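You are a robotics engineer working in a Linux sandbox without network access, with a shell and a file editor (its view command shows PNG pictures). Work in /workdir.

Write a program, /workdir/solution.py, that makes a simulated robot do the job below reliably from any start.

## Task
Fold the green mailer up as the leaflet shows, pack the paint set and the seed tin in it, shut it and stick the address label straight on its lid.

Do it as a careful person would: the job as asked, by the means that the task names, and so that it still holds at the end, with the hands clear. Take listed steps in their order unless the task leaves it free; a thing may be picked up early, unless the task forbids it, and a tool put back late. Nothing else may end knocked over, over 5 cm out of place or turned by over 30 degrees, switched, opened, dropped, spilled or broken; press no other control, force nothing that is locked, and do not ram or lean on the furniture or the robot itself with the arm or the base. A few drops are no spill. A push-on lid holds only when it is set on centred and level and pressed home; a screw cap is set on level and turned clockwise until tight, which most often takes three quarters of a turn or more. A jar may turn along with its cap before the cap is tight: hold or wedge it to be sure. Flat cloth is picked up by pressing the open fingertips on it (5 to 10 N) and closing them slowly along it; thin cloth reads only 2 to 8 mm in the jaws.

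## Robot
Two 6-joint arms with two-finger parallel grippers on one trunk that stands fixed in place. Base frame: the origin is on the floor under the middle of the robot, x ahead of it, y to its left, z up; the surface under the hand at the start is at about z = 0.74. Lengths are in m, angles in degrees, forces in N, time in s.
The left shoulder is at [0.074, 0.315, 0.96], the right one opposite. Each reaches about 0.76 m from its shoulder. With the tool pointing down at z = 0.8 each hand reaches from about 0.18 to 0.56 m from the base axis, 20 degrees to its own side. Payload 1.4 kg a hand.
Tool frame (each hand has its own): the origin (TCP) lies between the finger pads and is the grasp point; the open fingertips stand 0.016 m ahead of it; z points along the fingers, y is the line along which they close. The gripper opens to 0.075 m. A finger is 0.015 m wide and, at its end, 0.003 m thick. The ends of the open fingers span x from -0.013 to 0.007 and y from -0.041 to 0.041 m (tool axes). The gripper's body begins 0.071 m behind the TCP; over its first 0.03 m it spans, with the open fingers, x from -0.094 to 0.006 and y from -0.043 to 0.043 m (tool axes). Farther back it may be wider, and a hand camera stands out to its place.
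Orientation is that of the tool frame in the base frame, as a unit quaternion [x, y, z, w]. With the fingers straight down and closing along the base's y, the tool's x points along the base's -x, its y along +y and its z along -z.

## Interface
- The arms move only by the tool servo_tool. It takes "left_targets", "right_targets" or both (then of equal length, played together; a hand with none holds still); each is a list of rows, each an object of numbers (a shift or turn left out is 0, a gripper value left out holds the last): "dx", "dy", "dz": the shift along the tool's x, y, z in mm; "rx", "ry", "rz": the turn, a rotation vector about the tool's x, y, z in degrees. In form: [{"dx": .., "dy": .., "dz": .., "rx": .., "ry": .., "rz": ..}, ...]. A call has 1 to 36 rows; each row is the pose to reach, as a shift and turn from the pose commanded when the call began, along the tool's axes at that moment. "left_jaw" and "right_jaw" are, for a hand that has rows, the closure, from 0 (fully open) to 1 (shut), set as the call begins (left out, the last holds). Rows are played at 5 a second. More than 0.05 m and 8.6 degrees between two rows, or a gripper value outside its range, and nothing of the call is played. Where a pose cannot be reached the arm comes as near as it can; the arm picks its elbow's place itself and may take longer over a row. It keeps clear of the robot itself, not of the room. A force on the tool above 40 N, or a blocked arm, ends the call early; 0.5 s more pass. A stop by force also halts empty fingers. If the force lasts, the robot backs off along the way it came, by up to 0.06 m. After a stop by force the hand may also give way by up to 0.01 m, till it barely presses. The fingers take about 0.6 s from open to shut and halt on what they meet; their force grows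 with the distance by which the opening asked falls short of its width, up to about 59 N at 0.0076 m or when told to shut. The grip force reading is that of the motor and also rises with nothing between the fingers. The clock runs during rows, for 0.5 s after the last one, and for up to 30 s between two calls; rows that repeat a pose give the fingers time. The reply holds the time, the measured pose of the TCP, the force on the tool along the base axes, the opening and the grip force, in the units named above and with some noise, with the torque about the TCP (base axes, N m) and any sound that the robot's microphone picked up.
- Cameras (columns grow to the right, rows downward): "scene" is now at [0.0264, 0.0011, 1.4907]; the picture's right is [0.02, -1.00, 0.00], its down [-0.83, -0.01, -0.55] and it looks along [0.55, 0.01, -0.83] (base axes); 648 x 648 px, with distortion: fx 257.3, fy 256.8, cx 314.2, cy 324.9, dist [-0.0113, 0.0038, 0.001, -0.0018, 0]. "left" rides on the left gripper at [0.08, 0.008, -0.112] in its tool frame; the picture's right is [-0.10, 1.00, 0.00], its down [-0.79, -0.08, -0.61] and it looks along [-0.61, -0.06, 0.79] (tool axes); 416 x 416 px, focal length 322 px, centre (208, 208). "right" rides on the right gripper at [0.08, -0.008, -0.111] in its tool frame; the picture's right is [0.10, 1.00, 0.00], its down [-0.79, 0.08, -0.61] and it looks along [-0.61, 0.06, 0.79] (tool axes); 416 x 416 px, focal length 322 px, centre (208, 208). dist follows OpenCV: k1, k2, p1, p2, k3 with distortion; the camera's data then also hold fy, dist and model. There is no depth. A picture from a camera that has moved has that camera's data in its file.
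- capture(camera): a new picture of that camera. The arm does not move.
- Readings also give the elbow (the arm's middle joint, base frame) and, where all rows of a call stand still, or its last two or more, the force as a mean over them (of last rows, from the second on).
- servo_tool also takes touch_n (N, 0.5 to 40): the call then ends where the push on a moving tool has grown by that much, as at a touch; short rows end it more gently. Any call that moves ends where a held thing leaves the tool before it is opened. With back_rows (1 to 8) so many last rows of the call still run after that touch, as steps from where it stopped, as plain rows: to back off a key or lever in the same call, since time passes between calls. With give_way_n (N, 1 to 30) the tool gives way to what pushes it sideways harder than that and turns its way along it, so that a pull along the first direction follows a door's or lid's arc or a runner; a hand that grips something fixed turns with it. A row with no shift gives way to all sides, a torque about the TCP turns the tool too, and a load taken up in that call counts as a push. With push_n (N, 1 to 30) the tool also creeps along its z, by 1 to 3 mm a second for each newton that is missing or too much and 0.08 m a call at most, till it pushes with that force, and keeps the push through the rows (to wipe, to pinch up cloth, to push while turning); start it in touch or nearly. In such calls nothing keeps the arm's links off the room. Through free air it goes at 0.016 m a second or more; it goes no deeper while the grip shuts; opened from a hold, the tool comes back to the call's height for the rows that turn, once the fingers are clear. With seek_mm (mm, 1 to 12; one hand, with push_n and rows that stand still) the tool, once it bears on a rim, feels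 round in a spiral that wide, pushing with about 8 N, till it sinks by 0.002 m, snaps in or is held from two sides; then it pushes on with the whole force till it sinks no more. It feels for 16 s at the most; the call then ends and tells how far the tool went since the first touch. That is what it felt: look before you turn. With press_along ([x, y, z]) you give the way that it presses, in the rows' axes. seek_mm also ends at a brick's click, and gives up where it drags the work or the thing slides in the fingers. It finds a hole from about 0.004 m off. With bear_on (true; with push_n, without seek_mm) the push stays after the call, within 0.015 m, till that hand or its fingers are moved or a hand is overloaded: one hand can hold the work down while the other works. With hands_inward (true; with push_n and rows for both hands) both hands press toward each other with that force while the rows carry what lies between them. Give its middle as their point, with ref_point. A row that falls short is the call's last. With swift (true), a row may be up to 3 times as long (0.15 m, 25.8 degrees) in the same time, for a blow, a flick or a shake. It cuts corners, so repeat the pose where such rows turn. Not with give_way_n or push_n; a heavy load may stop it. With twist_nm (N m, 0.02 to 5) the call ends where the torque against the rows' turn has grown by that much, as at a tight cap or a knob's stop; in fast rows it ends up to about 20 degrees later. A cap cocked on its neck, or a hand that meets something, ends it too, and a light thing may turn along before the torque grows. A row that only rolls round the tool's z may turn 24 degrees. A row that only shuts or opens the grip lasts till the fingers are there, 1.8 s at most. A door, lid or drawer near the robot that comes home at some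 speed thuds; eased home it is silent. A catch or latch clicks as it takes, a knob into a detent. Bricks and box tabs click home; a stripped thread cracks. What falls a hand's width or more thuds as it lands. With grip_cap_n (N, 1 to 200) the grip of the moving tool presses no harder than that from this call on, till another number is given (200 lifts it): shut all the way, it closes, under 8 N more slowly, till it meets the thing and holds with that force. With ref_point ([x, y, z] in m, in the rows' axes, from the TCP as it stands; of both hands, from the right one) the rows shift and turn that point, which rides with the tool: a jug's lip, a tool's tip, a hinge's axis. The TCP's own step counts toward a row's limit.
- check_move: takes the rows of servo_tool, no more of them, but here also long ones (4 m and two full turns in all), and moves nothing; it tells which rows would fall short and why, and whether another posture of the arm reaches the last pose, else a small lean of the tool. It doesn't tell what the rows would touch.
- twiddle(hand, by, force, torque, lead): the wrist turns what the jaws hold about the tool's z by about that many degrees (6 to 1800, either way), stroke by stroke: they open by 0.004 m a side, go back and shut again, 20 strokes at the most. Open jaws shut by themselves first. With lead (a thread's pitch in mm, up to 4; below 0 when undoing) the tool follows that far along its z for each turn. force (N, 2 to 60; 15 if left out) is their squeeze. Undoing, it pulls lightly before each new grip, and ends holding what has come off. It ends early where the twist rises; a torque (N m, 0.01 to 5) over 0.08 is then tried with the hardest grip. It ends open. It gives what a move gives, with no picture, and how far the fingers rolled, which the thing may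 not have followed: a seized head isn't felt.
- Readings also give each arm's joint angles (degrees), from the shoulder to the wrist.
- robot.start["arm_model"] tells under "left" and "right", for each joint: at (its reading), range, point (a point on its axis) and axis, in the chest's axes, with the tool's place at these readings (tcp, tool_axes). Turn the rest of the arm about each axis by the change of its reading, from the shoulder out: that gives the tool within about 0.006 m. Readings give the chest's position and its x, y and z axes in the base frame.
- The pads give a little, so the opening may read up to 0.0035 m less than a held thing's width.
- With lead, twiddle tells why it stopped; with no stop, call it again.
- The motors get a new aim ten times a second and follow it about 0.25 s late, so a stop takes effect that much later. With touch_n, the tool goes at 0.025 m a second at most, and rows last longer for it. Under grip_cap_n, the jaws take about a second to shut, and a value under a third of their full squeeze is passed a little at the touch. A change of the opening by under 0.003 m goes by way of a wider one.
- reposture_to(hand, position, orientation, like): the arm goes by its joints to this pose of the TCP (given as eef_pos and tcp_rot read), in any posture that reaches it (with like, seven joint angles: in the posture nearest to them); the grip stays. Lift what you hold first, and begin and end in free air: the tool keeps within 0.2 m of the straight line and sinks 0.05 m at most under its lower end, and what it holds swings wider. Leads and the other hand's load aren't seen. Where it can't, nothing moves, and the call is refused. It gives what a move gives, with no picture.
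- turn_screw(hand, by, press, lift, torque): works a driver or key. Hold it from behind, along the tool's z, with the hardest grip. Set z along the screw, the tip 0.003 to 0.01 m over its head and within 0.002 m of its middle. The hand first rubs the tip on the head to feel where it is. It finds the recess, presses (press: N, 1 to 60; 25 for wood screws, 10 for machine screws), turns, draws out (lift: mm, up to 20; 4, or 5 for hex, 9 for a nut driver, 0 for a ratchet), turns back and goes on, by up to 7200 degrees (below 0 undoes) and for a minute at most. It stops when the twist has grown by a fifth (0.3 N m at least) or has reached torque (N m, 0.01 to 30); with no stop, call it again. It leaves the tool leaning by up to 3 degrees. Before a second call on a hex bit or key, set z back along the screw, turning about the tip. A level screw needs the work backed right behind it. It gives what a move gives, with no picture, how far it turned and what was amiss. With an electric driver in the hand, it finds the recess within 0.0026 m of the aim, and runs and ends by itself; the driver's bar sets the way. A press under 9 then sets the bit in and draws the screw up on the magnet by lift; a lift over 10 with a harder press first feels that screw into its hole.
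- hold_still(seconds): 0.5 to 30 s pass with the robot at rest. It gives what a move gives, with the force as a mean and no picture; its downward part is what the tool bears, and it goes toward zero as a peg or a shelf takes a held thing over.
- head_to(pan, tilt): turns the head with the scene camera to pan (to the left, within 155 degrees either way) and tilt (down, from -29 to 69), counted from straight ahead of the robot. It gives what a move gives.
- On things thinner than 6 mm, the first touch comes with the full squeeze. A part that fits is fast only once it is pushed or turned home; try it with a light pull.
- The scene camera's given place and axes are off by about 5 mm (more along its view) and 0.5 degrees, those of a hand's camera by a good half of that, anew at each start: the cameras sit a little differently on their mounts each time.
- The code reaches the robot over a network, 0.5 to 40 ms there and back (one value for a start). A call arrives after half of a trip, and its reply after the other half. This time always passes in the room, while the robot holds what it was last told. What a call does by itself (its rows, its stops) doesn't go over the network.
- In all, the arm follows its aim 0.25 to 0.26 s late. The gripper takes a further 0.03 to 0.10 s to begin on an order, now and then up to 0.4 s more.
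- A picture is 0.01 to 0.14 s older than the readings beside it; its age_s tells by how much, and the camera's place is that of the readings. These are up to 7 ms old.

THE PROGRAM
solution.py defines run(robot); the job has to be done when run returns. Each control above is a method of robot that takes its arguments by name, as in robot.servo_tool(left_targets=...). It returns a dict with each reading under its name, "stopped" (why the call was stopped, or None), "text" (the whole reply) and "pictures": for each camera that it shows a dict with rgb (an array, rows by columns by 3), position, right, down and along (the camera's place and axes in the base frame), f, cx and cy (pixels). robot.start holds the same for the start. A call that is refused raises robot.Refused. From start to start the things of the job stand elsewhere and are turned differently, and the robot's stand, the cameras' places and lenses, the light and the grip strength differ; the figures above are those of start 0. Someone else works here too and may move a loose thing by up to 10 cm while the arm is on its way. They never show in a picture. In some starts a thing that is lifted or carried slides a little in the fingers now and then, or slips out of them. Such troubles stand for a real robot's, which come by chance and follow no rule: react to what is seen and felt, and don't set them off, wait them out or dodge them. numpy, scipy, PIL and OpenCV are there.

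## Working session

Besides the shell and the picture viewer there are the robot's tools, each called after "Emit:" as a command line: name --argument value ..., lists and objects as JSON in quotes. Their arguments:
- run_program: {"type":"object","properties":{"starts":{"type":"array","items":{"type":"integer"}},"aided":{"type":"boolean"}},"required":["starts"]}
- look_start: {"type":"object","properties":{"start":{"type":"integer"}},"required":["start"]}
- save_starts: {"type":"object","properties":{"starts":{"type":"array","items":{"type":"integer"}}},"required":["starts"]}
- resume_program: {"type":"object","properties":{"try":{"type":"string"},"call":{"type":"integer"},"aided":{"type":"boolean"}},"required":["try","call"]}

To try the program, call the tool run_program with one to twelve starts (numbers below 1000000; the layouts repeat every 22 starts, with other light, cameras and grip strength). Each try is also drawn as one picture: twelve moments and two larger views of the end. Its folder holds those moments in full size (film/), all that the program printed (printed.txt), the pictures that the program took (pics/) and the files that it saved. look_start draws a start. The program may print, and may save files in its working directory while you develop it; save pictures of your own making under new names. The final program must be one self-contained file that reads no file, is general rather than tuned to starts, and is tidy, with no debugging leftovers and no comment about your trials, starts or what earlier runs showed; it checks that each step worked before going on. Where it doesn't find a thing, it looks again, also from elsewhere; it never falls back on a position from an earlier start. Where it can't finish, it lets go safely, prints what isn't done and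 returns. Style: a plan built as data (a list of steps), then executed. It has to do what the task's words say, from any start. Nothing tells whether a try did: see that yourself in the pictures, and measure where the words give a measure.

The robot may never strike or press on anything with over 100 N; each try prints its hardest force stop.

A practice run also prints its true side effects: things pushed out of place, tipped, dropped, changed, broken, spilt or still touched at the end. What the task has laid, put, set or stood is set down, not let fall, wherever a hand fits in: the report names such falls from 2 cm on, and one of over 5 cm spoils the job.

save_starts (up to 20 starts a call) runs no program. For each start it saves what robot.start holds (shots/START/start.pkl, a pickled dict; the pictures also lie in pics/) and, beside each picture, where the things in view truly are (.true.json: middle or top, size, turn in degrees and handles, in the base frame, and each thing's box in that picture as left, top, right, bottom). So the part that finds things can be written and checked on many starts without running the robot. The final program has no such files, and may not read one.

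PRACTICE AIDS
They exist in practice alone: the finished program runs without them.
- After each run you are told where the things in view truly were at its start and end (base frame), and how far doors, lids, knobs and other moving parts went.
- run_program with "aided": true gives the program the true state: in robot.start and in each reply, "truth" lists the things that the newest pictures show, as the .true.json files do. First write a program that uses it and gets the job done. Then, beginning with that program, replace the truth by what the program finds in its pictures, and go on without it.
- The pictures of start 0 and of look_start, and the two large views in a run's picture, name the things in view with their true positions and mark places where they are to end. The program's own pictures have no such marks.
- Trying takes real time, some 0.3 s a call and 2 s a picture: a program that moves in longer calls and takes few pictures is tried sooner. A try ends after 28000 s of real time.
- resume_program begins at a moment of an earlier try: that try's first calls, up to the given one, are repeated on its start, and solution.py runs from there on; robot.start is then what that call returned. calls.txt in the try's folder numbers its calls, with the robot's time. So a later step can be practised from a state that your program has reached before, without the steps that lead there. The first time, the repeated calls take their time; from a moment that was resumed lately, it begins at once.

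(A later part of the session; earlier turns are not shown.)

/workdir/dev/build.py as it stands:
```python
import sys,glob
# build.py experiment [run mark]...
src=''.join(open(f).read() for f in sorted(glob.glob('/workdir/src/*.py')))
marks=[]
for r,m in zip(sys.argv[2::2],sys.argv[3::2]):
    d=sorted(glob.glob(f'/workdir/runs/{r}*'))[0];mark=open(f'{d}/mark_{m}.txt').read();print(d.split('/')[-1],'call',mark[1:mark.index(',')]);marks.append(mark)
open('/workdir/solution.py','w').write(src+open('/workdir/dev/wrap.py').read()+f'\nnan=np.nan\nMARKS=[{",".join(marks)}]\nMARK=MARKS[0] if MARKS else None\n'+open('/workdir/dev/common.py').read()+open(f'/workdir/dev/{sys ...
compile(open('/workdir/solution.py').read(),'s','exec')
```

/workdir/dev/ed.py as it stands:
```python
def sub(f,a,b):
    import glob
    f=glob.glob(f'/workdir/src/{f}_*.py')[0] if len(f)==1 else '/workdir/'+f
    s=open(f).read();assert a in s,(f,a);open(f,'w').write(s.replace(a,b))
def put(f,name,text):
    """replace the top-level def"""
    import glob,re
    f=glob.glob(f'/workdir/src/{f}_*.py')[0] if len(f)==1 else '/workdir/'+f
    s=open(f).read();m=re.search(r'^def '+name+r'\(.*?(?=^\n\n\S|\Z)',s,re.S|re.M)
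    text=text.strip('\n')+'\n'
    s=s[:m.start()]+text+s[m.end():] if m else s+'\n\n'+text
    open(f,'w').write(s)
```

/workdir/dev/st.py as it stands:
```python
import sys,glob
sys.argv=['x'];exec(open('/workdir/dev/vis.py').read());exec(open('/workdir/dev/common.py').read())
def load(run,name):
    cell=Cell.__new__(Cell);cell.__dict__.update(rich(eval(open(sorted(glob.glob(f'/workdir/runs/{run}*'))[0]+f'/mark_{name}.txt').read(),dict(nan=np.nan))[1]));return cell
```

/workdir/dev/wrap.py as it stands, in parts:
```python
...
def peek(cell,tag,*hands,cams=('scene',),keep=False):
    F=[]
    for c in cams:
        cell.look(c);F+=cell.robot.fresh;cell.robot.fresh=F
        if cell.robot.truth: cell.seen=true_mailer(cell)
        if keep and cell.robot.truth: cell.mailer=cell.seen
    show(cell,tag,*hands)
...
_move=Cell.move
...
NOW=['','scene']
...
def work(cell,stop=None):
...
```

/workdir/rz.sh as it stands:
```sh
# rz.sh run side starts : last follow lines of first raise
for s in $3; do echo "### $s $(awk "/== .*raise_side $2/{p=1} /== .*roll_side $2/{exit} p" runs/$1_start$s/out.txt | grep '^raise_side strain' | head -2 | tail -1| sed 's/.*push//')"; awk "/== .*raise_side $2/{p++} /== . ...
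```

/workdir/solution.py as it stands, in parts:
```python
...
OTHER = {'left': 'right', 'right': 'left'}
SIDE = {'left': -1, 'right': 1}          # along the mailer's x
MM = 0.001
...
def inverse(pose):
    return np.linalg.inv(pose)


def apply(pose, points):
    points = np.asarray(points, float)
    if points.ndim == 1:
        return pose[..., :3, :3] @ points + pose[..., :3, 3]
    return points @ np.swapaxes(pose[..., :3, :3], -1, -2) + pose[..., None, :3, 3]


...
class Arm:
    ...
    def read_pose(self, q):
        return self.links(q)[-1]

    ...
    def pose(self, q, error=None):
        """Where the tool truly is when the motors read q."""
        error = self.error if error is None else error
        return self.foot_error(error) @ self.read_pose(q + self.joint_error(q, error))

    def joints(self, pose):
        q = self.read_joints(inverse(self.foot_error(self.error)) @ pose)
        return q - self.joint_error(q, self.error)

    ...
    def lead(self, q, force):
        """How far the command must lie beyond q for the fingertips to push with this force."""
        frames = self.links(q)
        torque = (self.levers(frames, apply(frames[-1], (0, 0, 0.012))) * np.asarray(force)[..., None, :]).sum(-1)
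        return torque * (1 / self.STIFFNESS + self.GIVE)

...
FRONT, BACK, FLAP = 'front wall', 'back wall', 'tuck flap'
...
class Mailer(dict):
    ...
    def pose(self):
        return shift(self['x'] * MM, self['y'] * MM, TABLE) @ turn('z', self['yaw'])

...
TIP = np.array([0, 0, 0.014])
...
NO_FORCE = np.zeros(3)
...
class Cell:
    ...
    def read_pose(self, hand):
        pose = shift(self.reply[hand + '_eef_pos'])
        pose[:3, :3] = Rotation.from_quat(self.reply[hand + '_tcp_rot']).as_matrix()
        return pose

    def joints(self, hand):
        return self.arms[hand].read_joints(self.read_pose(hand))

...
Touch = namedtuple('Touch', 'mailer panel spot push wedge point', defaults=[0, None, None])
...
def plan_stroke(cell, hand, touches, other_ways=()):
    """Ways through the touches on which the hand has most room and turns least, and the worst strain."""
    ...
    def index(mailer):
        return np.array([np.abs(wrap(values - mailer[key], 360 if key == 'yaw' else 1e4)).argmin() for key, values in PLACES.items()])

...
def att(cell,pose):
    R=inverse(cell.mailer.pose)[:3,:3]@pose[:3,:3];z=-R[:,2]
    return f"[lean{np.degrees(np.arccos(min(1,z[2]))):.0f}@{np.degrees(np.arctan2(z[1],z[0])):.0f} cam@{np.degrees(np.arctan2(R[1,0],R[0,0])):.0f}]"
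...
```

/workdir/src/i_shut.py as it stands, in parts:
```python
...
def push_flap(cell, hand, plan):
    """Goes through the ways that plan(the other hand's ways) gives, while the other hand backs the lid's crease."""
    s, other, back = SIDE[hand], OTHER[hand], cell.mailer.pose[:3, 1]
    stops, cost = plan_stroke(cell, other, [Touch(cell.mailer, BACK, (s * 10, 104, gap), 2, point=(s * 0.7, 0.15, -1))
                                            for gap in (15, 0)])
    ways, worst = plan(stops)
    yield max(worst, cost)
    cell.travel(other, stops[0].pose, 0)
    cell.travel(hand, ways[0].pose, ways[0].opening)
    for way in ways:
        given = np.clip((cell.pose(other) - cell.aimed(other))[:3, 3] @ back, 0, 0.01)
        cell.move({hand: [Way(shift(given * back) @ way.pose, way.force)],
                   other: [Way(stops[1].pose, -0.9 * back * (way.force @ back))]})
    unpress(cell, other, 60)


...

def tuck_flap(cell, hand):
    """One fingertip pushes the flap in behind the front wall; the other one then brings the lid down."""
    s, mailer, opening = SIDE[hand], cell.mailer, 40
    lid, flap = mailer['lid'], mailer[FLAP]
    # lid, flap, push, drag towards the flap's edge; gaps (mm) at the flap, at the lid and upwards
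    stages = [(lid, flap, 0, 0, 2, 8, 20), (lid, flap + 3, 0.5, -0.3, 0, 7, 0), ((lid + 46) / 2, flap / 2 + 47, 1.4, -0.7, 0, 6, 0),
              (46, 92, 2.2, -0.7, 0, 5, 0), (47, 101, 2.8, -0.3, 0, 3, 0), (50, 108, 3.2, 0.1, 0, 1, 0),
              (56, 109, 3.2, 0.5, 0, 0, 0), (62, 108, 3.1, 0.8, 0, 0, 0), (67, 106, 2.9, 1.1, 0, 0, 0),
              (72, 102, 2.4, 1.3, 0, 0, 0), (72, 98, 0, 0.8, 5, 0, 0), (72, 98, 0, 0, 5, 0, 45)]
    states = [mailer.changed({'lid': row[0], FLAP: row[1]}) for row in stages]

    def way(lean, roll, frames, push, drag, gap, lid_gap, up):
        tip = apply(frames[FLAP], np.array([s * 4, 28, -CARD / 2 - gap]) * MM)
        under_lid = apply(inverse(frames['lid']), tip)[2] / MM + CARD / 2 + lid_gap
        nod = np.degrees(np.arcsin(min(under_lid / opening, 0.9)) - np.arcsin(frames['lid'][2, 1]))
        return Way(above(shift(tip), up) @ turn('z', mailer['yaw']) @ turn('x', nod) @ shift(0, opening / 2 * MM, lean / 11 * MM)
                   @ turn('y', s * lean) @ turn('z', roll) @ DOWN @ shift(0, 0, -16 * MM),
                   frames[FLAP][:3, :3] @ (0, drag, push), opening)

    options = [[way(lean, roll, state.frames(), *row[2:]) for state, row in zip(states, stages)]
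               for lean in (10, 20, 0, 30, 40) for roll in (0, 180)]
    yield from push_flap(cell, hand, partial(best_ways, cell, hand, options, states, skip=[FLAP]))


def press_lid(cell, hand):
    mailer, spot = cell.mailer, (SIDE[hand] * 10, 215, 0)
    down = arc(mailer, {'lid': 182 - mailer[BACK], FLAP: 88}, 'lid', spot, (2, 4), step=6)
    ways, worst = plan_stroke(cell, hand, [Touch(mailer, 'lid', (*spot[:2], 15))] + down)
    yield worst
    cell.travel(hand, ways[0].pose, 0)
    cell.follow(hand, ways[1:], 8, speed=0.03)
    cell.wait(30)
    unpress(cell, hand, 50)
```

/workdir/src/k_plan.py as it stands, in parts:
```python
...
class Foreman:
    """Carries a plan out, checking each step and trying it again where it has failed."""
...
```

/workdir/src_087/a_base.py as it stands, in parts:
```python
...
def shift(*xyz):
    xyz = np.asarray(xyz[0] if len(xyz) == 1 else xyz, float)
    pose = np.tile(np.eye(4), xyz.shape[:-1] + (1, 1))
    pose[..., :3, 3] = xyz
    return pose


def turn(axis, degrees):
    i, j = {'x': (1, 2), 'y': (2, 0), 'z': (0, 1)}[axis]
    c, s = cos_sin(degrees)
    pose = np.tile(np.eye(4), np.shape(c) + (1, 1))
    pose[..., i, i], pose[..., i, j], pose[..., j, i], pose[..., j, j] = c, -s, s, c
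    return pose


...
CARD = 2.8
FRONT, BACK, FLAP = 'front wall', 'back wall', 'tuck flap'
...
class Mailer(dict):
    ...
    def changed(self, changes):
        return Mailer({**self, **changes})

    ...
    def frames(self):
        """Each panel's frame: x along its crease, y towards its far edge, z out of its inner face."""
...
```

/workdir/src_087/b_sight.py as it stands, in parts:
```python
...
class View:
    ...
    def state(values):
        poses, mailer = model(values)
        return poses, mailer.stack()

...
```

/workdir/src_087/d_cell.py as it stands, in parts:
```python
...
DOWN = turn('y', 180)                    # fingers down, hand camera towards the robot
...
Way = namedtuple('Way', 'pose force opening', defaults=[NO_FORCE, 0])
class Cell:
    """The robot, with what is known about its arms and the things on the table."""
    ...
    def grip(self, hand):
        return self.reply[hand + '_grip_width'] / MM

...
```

```bash
cd /workdir; cat dev/wrap.py dev/common.py dev/all.py; cat tmp/t.py
```

```text
# ===== development wrapper =====
import pickle, sys, traceback, base64, zlib, time
np.set_printoptions(suppress=True, linewidth=200, precision=1)
SH={'front wall':'F','back wall':'B','lid':'lid','tuck flap':'tuck'}
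for s_ in HANDS:
    for n_,k_ in (('front ear','fe'),('back ear','be'),('outer wall','o'),('wall top','t'),('inner wall','i'),('lid wing','w')): SH[s_+' '+n_]=s_[0].upper()+k_
class Spy:
    def __init__(s, r): s.r=r; s.start=r.start; s.Refused=r.Refused; s.n=0; s.truth={}; s.pics=[]; s.t=0; s.fresh=[]; s.note(r.start)
    def note(s, o):
        s.t=o.get('t',s.t)
        if o.get('truth') is not None:
            s.fresh=[t['name'] for t in o['truth']]
            for t in o['truth']: s.truth[t['name']]=t
    def __getattr__(s, k):
        def f(**kw):
            s.n+=1; o=getattr(s.r,k)(**kw); s.note(o)
            for line in o['text'].splitlines():
                if any(w in line for w in ('click','thud','sound','heard','crack')): print('   sound',s.t,line[:100])
            if o.get('stopped'): print('   stop',s.t,o['stopped'][:90],[f.name for f in traceback.extract_stack() if f.name not in('f','play','move','move_')][-2:])
            return o
        return f
def true_mailer(cell):
    T=cell.robot.truth; m=Mailer(cell.mailer or {})
    for n in SH:
        if 'green mailer '+n in cell.robot.fresh: m[n]=T['green mailer '+n]['now']
    for h in HANDS:
        if f'green mailer {h} inner wall' in cell.robot.fresh: m[h+' inner wall']+=T.get(f'green mailer {h} wall top',{'now':0})['now']
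    if 'green mailer' in cell.robot.fresh:
        t=T['green mailer']; d=getattr(cell,'gauge',(0,0,0)); m.update(x=t['centre'][0]*1000+d[0],y=t['centre'][1]*1000+d[1],yaw=t['yaw']+d[2],tilt=t['tilt'])
    m.fresh=[n for n in SH if 'green mailer '+n in cell.robot.fresh]+['x','y','yaw','tilt']*('green mailer' in cell.robot.fresh)
    return m
LAST=Mailer()
def brief(m):
    c=[n for n in ('x','y','yaw','tilt',*SH) if n in m.fresh and abs(m[n]-LAST[n])>1.4];LAST.update({n:m[n] for n in c})
    return ' '.join(f"{SH.get(n,n)}={m[n]:.0f}" for n in c)
def show(cell, tag='', *hands):
    s=f"{cell.robot.t:.0f} #{cell.robot.n} {tag} "; I=inverse(cell.mailer.pose)
    for h in hands:
        s+=f"{h[0]}{np.round(apply(I@cell.pose(h),TIP)/MM).astype(int).tolist()} e{np.round(I[:3,:3]@(apply(cell.pose(h),TIP)-apply(cell.aimed(h),TIP))/MM).astype(int).tolist()} F{np.round(I[:3,:3]@cell.push(h),1).tolist()} w{cell.grip(h):.0f} "
    print((s+(brief(true_mailer(cell)) if cell.robot.truth else '')).replace(', ',','))
_look=Cell.look
def look_(s,c):
    v=_look(s,c); s.robot.pics.append(dict(n=s.robot.n,cam=c,picture={k:x for k,x in v.lens.items() if k!='rgb'},pose=v.pose,balls=[s.arms[h].balls(s.joints(h),s.grip(h)) for h in HANDS],mailer=dict(s.mailer or {}),true=dict(true_mailer(s)),truth=dict(s.robot.truth),fresh=s.robot.fresh,tool={h:s.pose(h) for h in HANDS})); return v
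Cell.look=look_
def plain(v):
    if isinstance(v,Mailer): return ('@M',{k:float(x) for k,x in v.items()})
    if isinstance(v,Block): return ('@B',plain(v.pose),plain(v.size))
    if isinstance(v,Arm): return ('@A','left' if v.foot[1,3]>0 else 'right',plain(v.error))
    if isinstance(v,Way): return ('@W',*map(plain,v))
    if isinstance(v,set): return ('@S',sorted(v))
    if isinstance(v,np.ndarray): return ('@N',v.tolist())
    if isinstance(v,np.generic): return v.item()
    if isinstance(v,dict): return {k:plain(x) for k,x in v.items()}
    if isinstance(v,(list,tuple,set)): return [plain(x) for x in v]
    return v
def rich(v):
    if isinstance(v,tuple):
        if v[0]=='@M': return Mailer(v[1])
        if v[0]=='@B': return Block(rich(v[1]),rich(v[2]))
        if v[0]=='@W': return Way(*map(rich,v[1:]))
        if v[0]=='@S': return set(v[1])
        if v[0]=='@N': return np.array(v[1])
        a=Arm(v[1]); a.error=rich(v[2]); return a
    if isinstance(v,dict): return {k:rich(x) for k,x in v.items()}
    if isinstance(v,list): return [rich(x) for x in v]
    return v
def mark(cell,name):
    open(f'mark_{name}.txt','w').write(repr((cell.robot.n,plain({k:v for k,v in cell.__dict__.items() if k not in('robot','reply')}))))
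    show(cell,'== '+str(name))
final_run=run
def run(robot):
    spy=Spy(robot); out=sys.stdout; sys.stdout=open('out.txt','w',buffering=1)
    try:
        if MARKS:
            MARK=min(MARKS,key=lambda m:sum(np.linalg.norm(rich(m[1]['command'])[h][:3,3]-robot.start[h+'_eef_pos']) for h in HANDS)) if 'left_eef_pos' in robot.start else MARKS[0]
            if len(MARKS)>1 and 'left_eef_pos' not in robot.start:
                o=robot.hold_still(seconds=0.5);MARK=min(MARKS,key=lambda m:sum(np.linalg.norm(rich(m[1]['command'])[h][:3,3]-o[h+'_eef_pos']) for h in HANDS));MARK=(MARK[0]+1,MARK[1])
            cell=Cell.__new__(Cell); cell.__dict__.update(rich(MARK[1])); cell.__dict__.setdefault("clicks",0); cell.unsure=set(cell.__dict__.get("unsure",HANDS)); cell.locked=set(cell.__dict__.get("locked",[])); cell.robot=spy; cell.reply=robot.start; spy.n=MARK[0]
            if 'left_eef_pos' not in robot.start: cell.wait(0.5)
        else: cell=Cell(spy)
        main(cell)
    except Exception: print([(f.name,f.lineno) for f in traceback.extract_tb(sys.exc_info()[2])][1:], repr(sys.exc_info()[1])[:400])
    sys.stdout.close(); sys.stdout=out
    pickle.dump(spy.pics,open('views.pkl','wb'))
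def peek(cell,tag,*hands,cams=('scene',),keep=False):
    F=[]
    for c in cams:
        cell.look(c);F+=cell.robot.fresh;cell.robot.fresh=F
        if cell.robot.truth: cell.seen=true_mailer(cell)
        if keep and cell.robot.truth: cell.mailer=cell.seen
    show(cell,tag,*hands)
def att(cell,pose):
    R=inverse(cell.mailer.pose)[:3,:3]@pose[:3,:3];z=-R[:,2]
    return f"[lean{np.degrees(np.arccos(min(1,z[2]))):.0f}@{np.degrees(np.arctan2(z[1],z[0])):.0f} cam@{np.degrees(np.arctan2(R[1,0],R[0,0])):.0f}]"
def told(cell,tag,plan):
    ways,hold,c=plan;A=[att(cell,w.pose) for w in ways]
    print(tag,f'strain {c:.2f} hold',att(cell,hold.pose),(apply(inverse(cell.mailer.pose)@hold.pose,TIP)/MM).round()[:2],'push',*[a for i,a in enumerate(A) if i==0 or a!=A[i-1]]);return ways,hold
def terms(cell,hand,way,mailer,others):
    arm,o=cell.arms[hand],cell.arms[OTHER[hand]];q=arm.joints(way.pose);led=q+arm.lead(q,way.force)
    s=np.minimum(q-arm.LOW,arm.HIGH-q);c,r=arm.balls(np.nan_to_num(q),0);add=np.r_[np.repeat([0.1,0.016,0.011,0.005],2),np.zeros(len(r)-8)]
    G={'table':c[:,2]-TABLE+add-r,**{k:b.distance(c)-r for k,b in cell.blocks.items()},**{SH.get(n,n):mailer.distance(c,[p for p in PANELS if p!=n])+add-r for n in PANELS}}
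    k=min(G,key=lambda k:G[k].min())
    ap=min([min(cell.apart({hand:q,OTHER[hand]:o.joints(w.pose)},dict(left=0,right=0)),cell.apart({hand:led,OTHER[hand]:o.joints(w.pose)+o.lead(o.joints(w.pose),w.force)},dict(left=0,right=0))) for w in others]+[1])
    return f"{att(cell,way.pose)} J{s.argmin()+1}:{s.min():.0f} {k}#{G[k].argmin()}:{G[k].min()/MM:.0f} ap{ap/MM:.0f} sag{np.linalg.norm((arm.read_pose(led)-arm.read_pose(q))[:3,3])/MM:.0f}"
_pp=plan_pair
def plan_pair(cell,hand,touches,*a,**k):
    ways,hold,c=_pp(cell,hand,touches,*a,**k)
    C=[strain(cell,hand,w.pose[None],w.force,[t.mailer],[hold])[0] for w,t in zip(ways,touches)]
    for i in sorted(np.argsort(C)[-2:]):
        if C[i]>0.6: print(f'   way{i} {C[i]:.1f}',terms(cell,hand,ways[i],touches[i].mailer,[hold]))
    C=[strain(cell,OTHER[hand],hold.pose[None],hold.force,[t.mailer],ways)[0] for t in touches[k.get('held',slice(None))]];i=np.argmax(C)
    if C[i]>0.6: print(f'   hold{i} {C[i]:.1f}',terms(cell,OTHER[hand],hold,touches[i].mailer,ways))
    told(cell,sys._getframe(2).f_code.co_name,(ways,hold,c))
    return ways,hold,c
def told(cell,tag,plan):
    ways,hold,c=plan;A=[att(cell,ways[i].pose) for i in np.linspace(0,len(ways)-1,4).astype(int)]
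    print(tag,f'strain {c:.2f} hold',att(cell,hold.pose),(apply(inverse(cell.mailer.pose)@hold.pose,TIP)/MM).round()[:2],'push',*[a for i,a in enumerate(A) if i==0 or a!=A[i-1]]);return ways,hold

DETAIL=[];WAITS=[]
_move=Cell.move
def move_(s,ways,*a,**k):
    _move(s,ways,*a,**k);who=sys._getframe(1).f_code.co_name;up=sys._getframe(2).f_code.co_name
    if any(d in (who,up,NOW[0]) for d in DETAIL): peek(s,' .'+who,*ways,cams=list(ways))
    else: s.robot.fresh=[];show(s,' .'+who,*ways)
Cell.move=move_
_wait=Cell.wait
def wait_(s,t):
    _wait(s,t)
    if t>1 and s.mailer: peek(s,' .wait',*HANDS,cams=['scene',*HANDS] if NOW[0] in DETAIL+WAITS else [NOW[1]])
Cell.wait=wait_
NOW=['','scene']
_observe=observe
def observe(cell,views=None,hidden=()):
    L=_observe(cell,views,hidden);T={};m=cell.mailer
    if cell is not NOW[2]: NOW[3:]=[L,m];return L
    for p in cell.robot.pics[-3:]:
        p['watch']=f'{NOW[0]}{cell.robot.n}'
        T.update({n:v for n,v in p['true'].items() if n in('x','y','yaw') and 'green mailer' in p['fresh'] or 'green mailer '+n in p['fresh']})
    TT[:]=[T];tell(m,*([f'doubt{NOW[3]-L:.0f}'] if len(NOW)>3 and NOW[3]-L>25 else []));return L
TT=[{}]
def tell(m,*x):
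    T=TT[0];c=[n for n in ('x','y','yaw',*SH) if abs(m[n]-SEEN[n])>3];SEEN.update({n:m[n] for n in c})
    print('  seen',*[f'{SH.get(n,n)}={m[n]:.0f}' for n in c],'|',*[f'{SH.get(n,n)}{m[n]-T[n]:+.0f}' for n in T if abs(wrap(m[n]-T[n]))>5],*x)
SEEN=Mailer()
_choose=choose_place
def choose_place(cell,step,c):
    t=time.process_time();out=sys.stdout;sys.stdout=open('/dev/null','w')
    try: p=_choose(cell,step,c)
    finally: sys.stdout=out
    print(f'  strain {c:.1f}',*([] if p is cell.mailer else ['-> slide',*[round(p[k]) for k in PLACES]]),f'({time.process_time()-t:.0f}s)'*(time.process_time()-t>1));return p
choose_place_=choose_place
_attempt=Foreman.attempt
def attempt_(s,step):
    c=s.cell;NOW[:]=step.action.__name__,(step.args[0] if step.args else 'scene'),c
    c.boss=[s.tried,s.finished,TOP[0]];name=f'{c.robot.n}'
    open(f'mark_{name}.txt','w').write(repr((c.robot.n,plain({k:v for k,v in c.__dict__.items() if k not in('robot','reply')}))))
    print(f'== {c.robot.t:.0f}s #{name}',NOW[0],*step.args,'RETRY'*(step.what in s.tried))
    _attempt(s,step)
    if len(NOW)>3 and c.mailer is NOW[4]: tell(c.mailer)
    if step.action is survey and c.mailer and 'green mailer' in c.robot.truth:
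        t=c.robot.truth['green mailer'];m=c.mailer;c.gauge=(m['x']-t['centre'][0]*1000,m['y']-t['centre'][1]*1000,0);print('  gauge',np.round(c.gauge),'edge',round(c.table_edge,3),list(c.blocks))
    if step.action is calibrate: print('  .',c.arms[step.args[0]].error.round(1))
    if not s.holds(step): print('  FAILED')
Foreman.attempt=attempt_
TOP=['']
_let_go=let_go
def let_go(cell):
    if sys.exc_info()[2]: print('  at',sys.exc_info()[0].__name__,*[f.name for f in traceback.extract_tb(sys.exc_info()[2])][2:])
    _let_go(cell)
def work(cell,stop=None):
    f=Foreman(cell,make_plan());names=list(f.steps)
    if hasattr(cell,'boss'): f.tried,f.finished,first=cell.boss;names=names[names.index(first):]
    for n in names:
        TOP[0]=n
        if not f.ensure(f.steps[n]):
            print('GAVE UP',n)
            if f.steps[n].vital: break
        if stop and stop in n: return
    else: print('ALL DONE',round(cell.robot.t),'cpu',round(time.process_time()))
    let_go(cell);watch(cell);cell.park()
_tow=tow
def tow(cell,grips,path_from):
    n=cell.robot.n;a=Mailer(cell.mailer)
    _tow(cell,grips,path_from);m=cell.mailer;t=true_mailer(cell)
    print('  tow',*[(apply(g.pose,TIP)/MM).round().astype(int)[:2].tolist() for g in grips.values()],f'{(cell.robot.n-n-10)//3}x ->',*[round(m[k]) for k in PLACES],*[f'({k}{wrap(m[k]-t[k]):+.0f})' for k in PLACES if abs(wrap(m[k]-t[k]))>4])
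def upright(cell,hand,point):
    d=point[:2]-cell.arms[hand].foot[:2,3]
    return shift(point)@turn('z',np.degrees(np.arctan2(d[1],d[0])))@DOWN@turn('y',-np.clip((np.linalg.norm(d)-0.36)*150,8,40))@shift(0,0,-0.016)
def drag(cell,goal,spots={'left':(-125,20),'right':(125,20)}):
    goal=cell.mailer.changed(goal)
    P={h:upright(cell,h,cell.mailer.at(*spots[h],CARD)[:3,3]) for h in HANDS};F=np.array([0,0,-5.])
    G={h:upright(cell,h,goal.at(*spots[h],CARD)[:3,3]) for h in HANDS};D={h:F+2.8*unit(apply(G[h],TIP)-apply(P[h],TIP)) for h in HANDS}
    for h in HANDS: cell.travel(h,above(P[h],20),0)
    cell.move({h:[P[h],Way(P[h],F),Way(P[h],D[h]),Way(G[h],D[h])] for h in HANDS},speed=0.04)
    cell.move({h:[cell.pose(h),above(cell.pose(h),30)] for h in HANDS})
    cell.mailer=goal
QUIET=[]
def probe(cell,tag,hand):
    if not any(tag.startswith(q) for q in QUIET): peek(cell,tag,hand,cams=[hand])
def do(cell,name,f,*a):
    f(cell,*a);k=len(cell.robot.pics);V=watch(cell);T={}
    cell.mailer=m=fit_mailer(V,cell.mailer,[n for n in STEP_TO if 'top' not in n and n not in cell.locked])
    for p in cell.robot.pics[k:]:
        p['watch']=name
        T.update({n:v for n,v in p['true'].items() if n in('x','y','yaw') and 'green mailer' in p['fresh'] or 'green mailer '+n in p['fresh']})
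    if not T: cell.mailer=Mailer(p['mailer'])
    mark(cell,name);print('     misfit',*[f'{SH.get(n,n)}{m[n]-T[n]:+.0f}' for n in T if abs(m[n]-T[n])>4])
def true_block(cell,name):
    if name not in cell.robot.truth: return cell.blocks[name]
    t=cell.robot.truth[name];g=cell.gauge
    return Block(shift(np.array(t['centre'])+(g[0]*MM,g[1]*MM,0))@turn('z',t['yaw']),tuple(t['size']))
def main(cell):
    DETAIL.extend(['raise_side','roll_side','seat_side','fold_flap','lower_lid','curl_flap','tuck_flap','press_lid'])
    WAITS.extend(['fold_wing'])
    work(cell)
exec(open('/workdir/dev/st.py').read())
cell=load('088_start14',1350)
def push_flap(cell,hand,plan):
    W,c=plan([]);print(c)
    for w in W: print(att(cell,w.pose),[(apply(inverse(cell.mailer.pose)@w.pose,(0,y,.016))/MM).round() for y in(-.02,.02)],inverse(cell.mailer.pose)[:3,:3]@w.force)
    yield 0
next(tuck_flap(cell,'left'))
```

```bash
cd /workdir; cat > tmp/t2.py <<'E'
exec(open('/workdir/dev/st.py').read())
cell=load('088_start14',1350)
src=open('runs/088_start14/solution.py').read()
exec(src[src.index('def tuck_flap'):src.index('def press_lid')])
def push_flap(cell,hand,plan):
    s, other = SIDE[hand], OTHER[hand]
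    stops, cost = plan_stroke(cell, other, [Touch(cell.mailer, BACK, (s * 10, 104, gap), 2, point=(s * 0.7, 0.15, -1)) for gap in (15, 0)])
    W,c=plan(stops);print(c, att(cell,stops[1].pose))
    for w in W:
        arm=cell.arms[hand];q=arm.joints(w.pose);R=cell.mailer.pose[:3,:3]
        C=np.array([R.T@(apply(arm.read_pose(q+arm.lead(q,R[:,k])-arm.lead(q,NO_FORCE)),TIP)-apply(arm.read_pose(q),TIP))/MM for k in (1,2)])
        print(att(cell,w.pose),(apply(inverse(cell.mailer.pose)@w.pose,TIP)/MM).round(),R.T@w.force,C[:,1:].ravel())
    yield 0
next(tuck_flap(cell,'left'))
exec(open('src/i_shut.py').read().split('def tuck_flap')[1].split('def press_lid')[0].join(['def tuck_flap','']))
next(tuck_flap(cell,'left'))
E
python3 tmp/t2.py
```

```text
0.0215180304981266 [lean40@-0 cam@-53]
[lean40@-126 cam@-173] [ -4. -60. 157.] [0. 0. 0.] [5.4 3.6 3.5 6. ]
[lean40@-126 cam@-173] [ -4. -56. 140.] [-0.   0.6 -0.6] [5.5 3.7 3.6 6. ]
[lean40@-126 cam@-173] [ -4. -66. 116.] [ 0.   1.9 -0.9] [5.5 3.7 3.6 5.7]
[lean40@-126 cam@-173] [ -4. -62. 113.] [-0.   2.8 -1. ] [5.6 3.8 3.7 5.8]
[lean40@-126 cam@-173] [ -4. -58. 107.] [-0.   3.2 -1.1] [5.7 3.8 3.8 5.8]
[lean40@-126 cam@-173] [ -4. -53. 101.] [-0.   3.2 -1.1] [5.7 3.9 3.8 5.8]
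[lean40@-126 cam@-173] [ -4. -51.  93.] [-0.   3.2 -0.9] [5.8 3.9 3.9 5.8]
[lean40@-126 cam@-173] [ -4. -53.  84.] [-0.   3.2 -0.9] [5.8 4.  3.9 5.7]
[lean40@-126 cam@-173] [ -4. -55.  74.] [-0.   3.2 -1. ] [5.8 4.  3.9 5.6]
[lean40@-126 cam@-173] [ -4. -57.  67.] [ 0.   3.1 -1.2] [5.8 4.  3.9 5.6]
[lean40@-126 cam@-173] [ -4. -59.  60.] [-0.   2.6 -1.6] [5.8 4.  3.9 5.5]
[lean40@-126 cam@-173] [ -4. -62.  61.] [ 0.  -0.1 -0.3] [5.8 3.9 3.9 5.5]
[lean40@-126 cam@-173] [ -4. -86.  71.] [0. 0. 0.] [5.5 3.6 3.6 5.2]
0.26725336741890227 [lean40@-0 cam@-53]
[lean40@-172 cam@174] [ -5. -24. 172.] [0. 0. 0.] [7.9 2.9 2.8 5.6]
[lean41@-170 cam@173] [ -5. -23. 149.] [-0.   0.4 -0.4] [7.9 3.2 3.1 5.6]
[lean42@-164 cam@169] [ -5. -26. 139.] [-0.   1.4 -0.8] [7.7 3.7 3.6 6.1]
[lean43@-161 cam@166] [ -5. -27. 129.] [-0.   2.1 -0.9] [7.6 4.  3.8 6.4]
[lean41@-166 cam@170] [ -5. -24. 123.] [-0.   2.6 -1.2] [7.9 3.7 3.5 5.9]
[lean41@-170 cam@173] [ -5. -22. 115.] [-0.   3.  -1.2] [8.1 3.5 3.3 5.6]
[lean42@-166 cam@170] [ -5. -27. 106.] [ 0.   3.  -1.2] [8.  3.8 3.7 5.9]
[lean43@-159 cam@165] [ -5. -31.  97.] [-0.   2.9 -1.3] [7.6 4.2 4.1 6.4]
[lean46@-154 cam@161] [ -5. -35.  90.] [-0.   2.8 -1.4] [7.2 4.5 4.4 6.9]
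[lean48@-149 cam@157] [ -5. -39.  83.] [ 0.   2.3 -1.5] [6.6 4.6 4.5 7.4]
[lean49@-148 cam@156] [ -5. -46.  84.] [ 0.  -0.1 -0.8] [6.4 4.5 4.4 7.5]
[lean49@-148 cam@156] [ -5. -46. 129.] [0. 0. 0.] [6.1 4.4 4.3 7.8]
```

```bash
cd /workdir; cat > tmp/e.py <<'E'
exec(open('dev/ed.py').read())
put('i','tuck_flap','''def tuck_flap(cell, hand):
    """One fingertip pushes the flap in behind the front wall; the other one then closes on the lid and brings it down."""
    s, mailer = SIDE[hand], cell.mailer
    lid, flap = mailer['lid'], min(mailer[FLAP], 70)
    # lid, flap, the tip's distance from the crease and from the flap, opening, push, drag towards the flap's edge
    stages = [(lid, flap, 41, 15, 68, 0, 0), (lid, flap + 4, 41, 0, 68, 0.8, -0.4), (47, flap / 2 + 41, 41, 0, 68, 1.8, -1.1),
              (48, 83, 41, 0, 68, 2.6, -1.3), (48, 92, 41, 0, 68, 3.2, -1.1), (49, 101, 41, 0, 61, 3.3, -0.6),
              (51, 107, 41, 0, 54, 3.3, -0.2), (55, 108, 41, 0, 47, 3.3, 0.1), (59, 108, 41, 0, 47, 3.3, 0.4),
              (63, 107, 41, 0, 47, 3.2, 0.7), (68, 104, 36, 0, 42, 2.6, 1), (73, 98, 27, 1, 33, 0, 1.2), (73, 98, 0, 20, 33, 0, 0)]
    states = [mailer.changed({'lid': row[0], FLAP: row[1]}) for row in stages]

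    def way(lean, roll, frames, spot, gap, opening, push, drag):
        tip = apply(frames[FLAP], np.array([s * 4, spot, -CARD / 2 - gap]) * MM)
        nod = 63 - np.degrees(np.arcsin(frames['lid'][2, 1]))
        return Way(shift(tip) @ turn('z', mailer['yaw']) @ turn('x', nod) @ shift(0, opening / 2 * MM, lean / 11 * MM)
                   @ turn('y', s * lean) @ turn('z', roll) @ DOWN @ shift(0, 0, -16 * MM),
                   frames[FLAP][:3, :3] @ (0, drag, push), opening)

    options = [[way(lean, roll, state.frames(), *row[2:]) for state, row in zip(states, stages)]
               for lean in (10, 20, 0, 30, 40) for roll in (0, 180)]
    yield from push_flap(cell, hand, partial(best_ways, cell, hand, options, states, skip=[FLAP]))
''')
sub('i',"other: [Way(stops[1].pose, -0.9 * back * (way.force @ back))]})","other: [Way(stops[1].pose, -0.9 * back * (way.force @ back))]}, jaws={hand: way.opening})")
E
python3 tmp/e.py
cat > tmp/t.py <<'E'
exec(open('/workdir/dev/st.py').read())
cell=load('088_start14',1350)
def push_flap(cell,hand,plan):
    s, other = SIDE[hand], OTHER[hand]
    stops, cost = plan_stroke(cell, other, [Touch(cell.mailer, BACK, (s * 10, 104, gap), 2, point=(s * 0.7, 0.15, -1)) for gap in (15, 0)])
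    W,c=plan(stops);print(c)
    for w in W: print(att(cell,w.pose),[(apply(inverse(cell.mailer.pose)@w.pose,(0,y*w.opening/2000,.016))/MM).round() for y in(-1,1)],inverse(cell.mailer.pose)[:3,:3]@w.force)
    yield 0
next(tuck_flap(cell,'left'))
E
python3 tmp/t.py
cat > dev/c1.py <<'E'
_move2=Cell.move
def move2(s,ways,*a,**k):
    if NOW[0]!='tuck_flap' or len(ways)<2: return _move(s,ways,*a,**k)
    _move(s,ways,*a,**k);peek(s,' .t',*ways,cams=['scene','left'])
    m=s.seen;Fr=m.frames();P=s.pose('left')
    tips=sorted([apply(P,(0,y*s.grip('left')/2000,.016)) for y in(-1,1)],key=lambda p:p@m.pose[:3,1])
    print('      w',round(s.grip('left')),'front',(apply(inverse(Fr[FLAP]),tips[0])/MM)[1:],'rear',(apply(inverse(Fr['lid']),tips[1])/MM)[1:],np.array([m[BACK],m['lid'],m[FLAP]]),BACK in m.fresh)
Cell.move=move2
def main(cell):
    Foreman.TRIES=2
    cell.boss[2]='curl the flap under'
    work(cell,'press the lid shut')
E
python3 dev/build.py c1 087_start14 1276
```

```text
0.4428043285920909
[lean24@-148 cam@175] [array([ -4., -60., 155.]), array([ -4.,   7., 170.])] [0. 0. 0.]
[lean24@-148 cam@175] [array([ -4., -55., 138.]), array([ -4.,  11., 153.])] [ 0.   0.6 -0.6]
[lean29@-135 cam@172] [array([ -4., -63., 118.]), array([ -4.,   1., 143.])] [-0.   1.9 -0.9]
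[lean30@-134 cam@172] [array([ -4., -60., 111.]), array([ -4.,   3., 137.])] [-0.   2.7 -1. ]
[lean30@-134 cam@172] [array([ -4., -55., 106.]), array([ -4.,   8., 132.])] [-0.   3.2 -1.1]
[lean30@-133 cam@172] [array([ -4., -51., 101.]), array([ -4.,   5., 125.])] [-0.   3.2 -1.1]
[lean32@-130 cam@171] [array([ -4., -48.,  95.]), array([ -4.,   1., 118.])] [-0.   3.2 -1. ]
[lean35@-127 cam@170] [array([ -4., -49.,  88.]), array([ -4.,  -8., 111.])] [-0.   3.1 -1. ]
[lean38@-124 cam@169] [array([ -4., -51.,  80.]), array([ -4., -11., 106.])] [ 0.   3.1 -1.1]
[lean42@-121 cam@168] [array([ -4., -52.,  73.]), array([ -4., -15., 102.])] [-0.   3.1 -1.2]
[lean46@-118 cam@166] [array([ -4., -54.,  69.]), array([ -4., -23.,  97.])] [-0.   2.5 -1.3]
[lean50@-116 cam@165] [array([ -4., -58.,  69.]), array([ -4., -35.,  93.])] [ 0.  -0.2 -1.2]
[lean50@-116 cam@165] [array([ -4., -73.,  98.]), array([ -4., -50., 122.])] [0. 0. 0.]
087_start14 call 1276
```

Emit:
resume_program --try "087_start14" --call 1276 --aided true

```text
start 14: the program ran to its end; ended at 1988 s after 135 calls; force stops 0; side effects: none; picture: runs/090_start14/film.png
truly, at the start (base frame, m): green mailer middle [0.476, 0.049, 0.741], turned -29.0 degrees; paint set middle [0.445, 0.365, 0.758], turned -142.0 degrees; green mailer inside top [0.478, 0.053, 0.743], turned -29.0 degrees; seed tin middle [0.389, 0.436, 0.758], turned -142.0 degrees; address label middle [0.447, -0.346, 0.815], turned -87.0 degrees; green mailer left inner wall middle [0.307, 0.144, 0.741], turned to 0.0 degrees (shut 90.0, open 0.0); green mailer left wall top middle [0.337, 0.128, 0.741], turned to 0.0 degrees (shut 90.0, open 0.0); green mailer left outer wall middle [0.367, 0.11, 0.741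], turned to -0.0 degrees (shut 90.0, open 0.0); green mailer left back ear middle [0.418, 0.181, 0.741], turned to 0.0 degrees (shut 90.0, open 0.0); green mailer left front ear middle [0.333, 0.03, 0.741], turned to -0.0 degrees (shut 90.0, open 0.0); green mailer front wall middle [0.433, -0.027, 0.741], turned to 0.0 degrees (shut 90.0, open 0.0); green mailer left lid wing middle [0.47, 0.253, 0.741], turned to 0.0 degrees (shut 90.0, open 0.0); green mailer back wall middle [0.519, 0.126, 0.741], turned to -0.0 degrees (shut 90.0, open 0.0); gift board middle [0.415, 0.403, 0.744], turned -142.0 degrees; green mailer lid middle [0.562, 0.201, 0.741], turned to -0.0 degrees (shut 90.0, open 0.0); green mailer right front ear middle [0.534, -0.083, 0.741], turned to -0.0 degrees (shut 90.0, open 0.0)
truly, at the end (base frame, m): green mailer right wall top middle [0.416, -0.139, 0.804], turned to 93.0 degrees (shut 90.0, open 0.0); green mailer right lid wing middle [0.416, -0.131, 0.779], turned to 89.0 degrees (shut 90.0, open 0.0); green mailer right outer wall middle [0.416, -0.142, 0.773], turned to 89.6 degrees (shut 90.0, open 0.0); green mailer right inner wall middle [0.415, -0.135, 0.773], turned to 86.3 degrees (shut 90.0, open 0.0); green mailer lid middle [0.411, -0.049, 0.802], turned to 91.2 degrees (shut 90.0, open 0.0); green mailer left wall top middle [0.406, 0.041, 0.805], turned to 89.9 degrees (shut 90.0, open 0.0); green mailer front wall middle [0.354, -0.052, 0.773], turned to 89.1 degrees (shut 90.0, open 0.0); green mailer tuck flap middle [0.357, -0.052, 0.772], turned to 88.4 degrees (shut 90.0, open 0.0); green mailer left outer wall middle [0.406, 0.044, 0.773], turned to 89.6 degrees (shut 90.0, open 0.0); green mailer left lid wing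 middle [0.407, 0.033, 0.779], turned to 89.0 degrees (shut 90.0, open 0.0); green mailer left inner wall middle [0.406, 0.037, 0.774], turned to 89.4 degrees (shut 90.0, open 0.0); gift board middle [0.415, 0.403, 0.744], turned -142.0 degrees; green mailer back wall middle [0.467, -0.046, 0.773], turned to 91.2 degrees (shut 90.0, open 0.0); label feeder middle [0.492, -0.343, 0.777], turned -87.0 degrees
truly, parts that move: green mailer left inner wall turns from 90 (shut) to 0 (open) degrees: 0 at the start, 0 to 89.4 on the way, 89.4 at the end; green mailer left wall top turns from 90 (shut) to 0 (open) degrees: 0 at the start, 0 to 90 on the way, 89.9 at the end; green mailer left outer wall turns from 90 (shut) to 0 (open) degrees: -0 at the start, -0 to 89.6 on the way, 89.6 at the end; green mailer left back ear turns from 90 (shut) to 0 (open) degrees: 0 at the start, 0 to 0 on the way, 0 at the end; green mailer left front ear turns from 90 (shut) to 0 (open) degrees: -0 at the start, -0 to -0 on the way, -0 at the end; green mailer front wall turns from 90 (shut) to 0 (open) degrees: 0 at the start, 0 to 90.2 on the way, 89.1 at the end; green mailer left lid wing turns from 90 (shut) to 0 (open) degrees: 0 at the start, 0 to 89.1 on the way, 89 at the end; green mailer back wall turns from 90 (shut) to 0 (open) degrees: -0 at the start, -0 to 91.2 on the way, 91.2 at the end
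```

```bash
cd /workdir; d=$(ls -d runs/* | tail -1); sed -n '19,$p' $d/out.txt | sed 's/^[0-9]* #[0-9]* *//;s/ w0//g;s/\.push_flap//' | cut -c1-150
```

```text
      w 54 front [45.3  2. ] rear [71.4 -9. ] [ 91.2  46.5 110.9] True
.t l[-7,-24,104] e[-2,7,3] F[0.0,1.7,-0.8] w47 r[-10,58,48] e[0,-6,-1] F[-0.4,-2.1,-0.3] lid=49 tuck=116
      w 47 front [45.6  1.5] rear [72.6 -4.3] [ 91.2  49.1 116.4] True
.t l[-7,-26,98] e[-2,7,4] F[0.2,2.1,-0.9] w48 r[-10,58,48] e[0,-6,-1] F[-0.4,-2.2,-0.3] lid=52
      w 48 front [46.5  1.4] rear [72.1 -4.1] [ 91.2  52.4 116.8] True
.t l[-6,-29,92] e[-1,6,4] F[-0.1,1.6,-0.6] w48 r[-10,58,48] e[0,-6,-1] F[-0.4,-2.1,-0.6] lid=57
      w 48 front [47.   0.2] rear [72.3 -3. ] [ 91.2  57.  116.9] True
.t l[-5,-33,87] e[-1,7,4] F[-0.4,0.0,-0.4] w42 r[-10,58,48] e[0,-6,-1] F[-0.3,-1.5,-0.5] yaw=-90 lid=62 tuck=119
      w 42 front [42.8 -0.8] rear [75.8 -2. ] [ 91.2  61.8 118.9] True
.t l[-6,-48,81] e[-2,1,-1] F[-0.5,-1.4,-0.4] w33 r[-9,68,51] e[1,4,2] F[-0.4,-0.2,-0.7] x=416 y=2 yaw=-88 lid=70 tuck=123
      w 33 front [34. -1.] rear [78.8 -1.2] [ 91.2  69.6 123.2] True
.t l[-4,-60,111] e[0,0,1] F[-0.2,-0.2,0.3] w32 r[-9,66,52] e[1,2,3] F[-0.7,-0.1,-0.7] lid=65 tuck=106
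      w 32 front [12.5 -7.5] rear [103.1 -16.7] [ 91.2  64.7 105.5] True
  seen x=418 lid=122 tuck=97 | lid+57 tuck-8 doubt26
== 1931s #1392 press_lid left 
.wait l[-16,-23,61] e[-6,5,46] F[5.0,1.0,-18.9] r[183,-36,235] e[1,1,0] F[-0.9,-0.1,-0.2] x=410 y=-50 lid=91 tuck=88 Lw=89 Rw=89
  seen x=411 y=-51 lid=90 tuck=86 | F+5 doubt82
  seen tuck=97 | F+5 tuck+9
```

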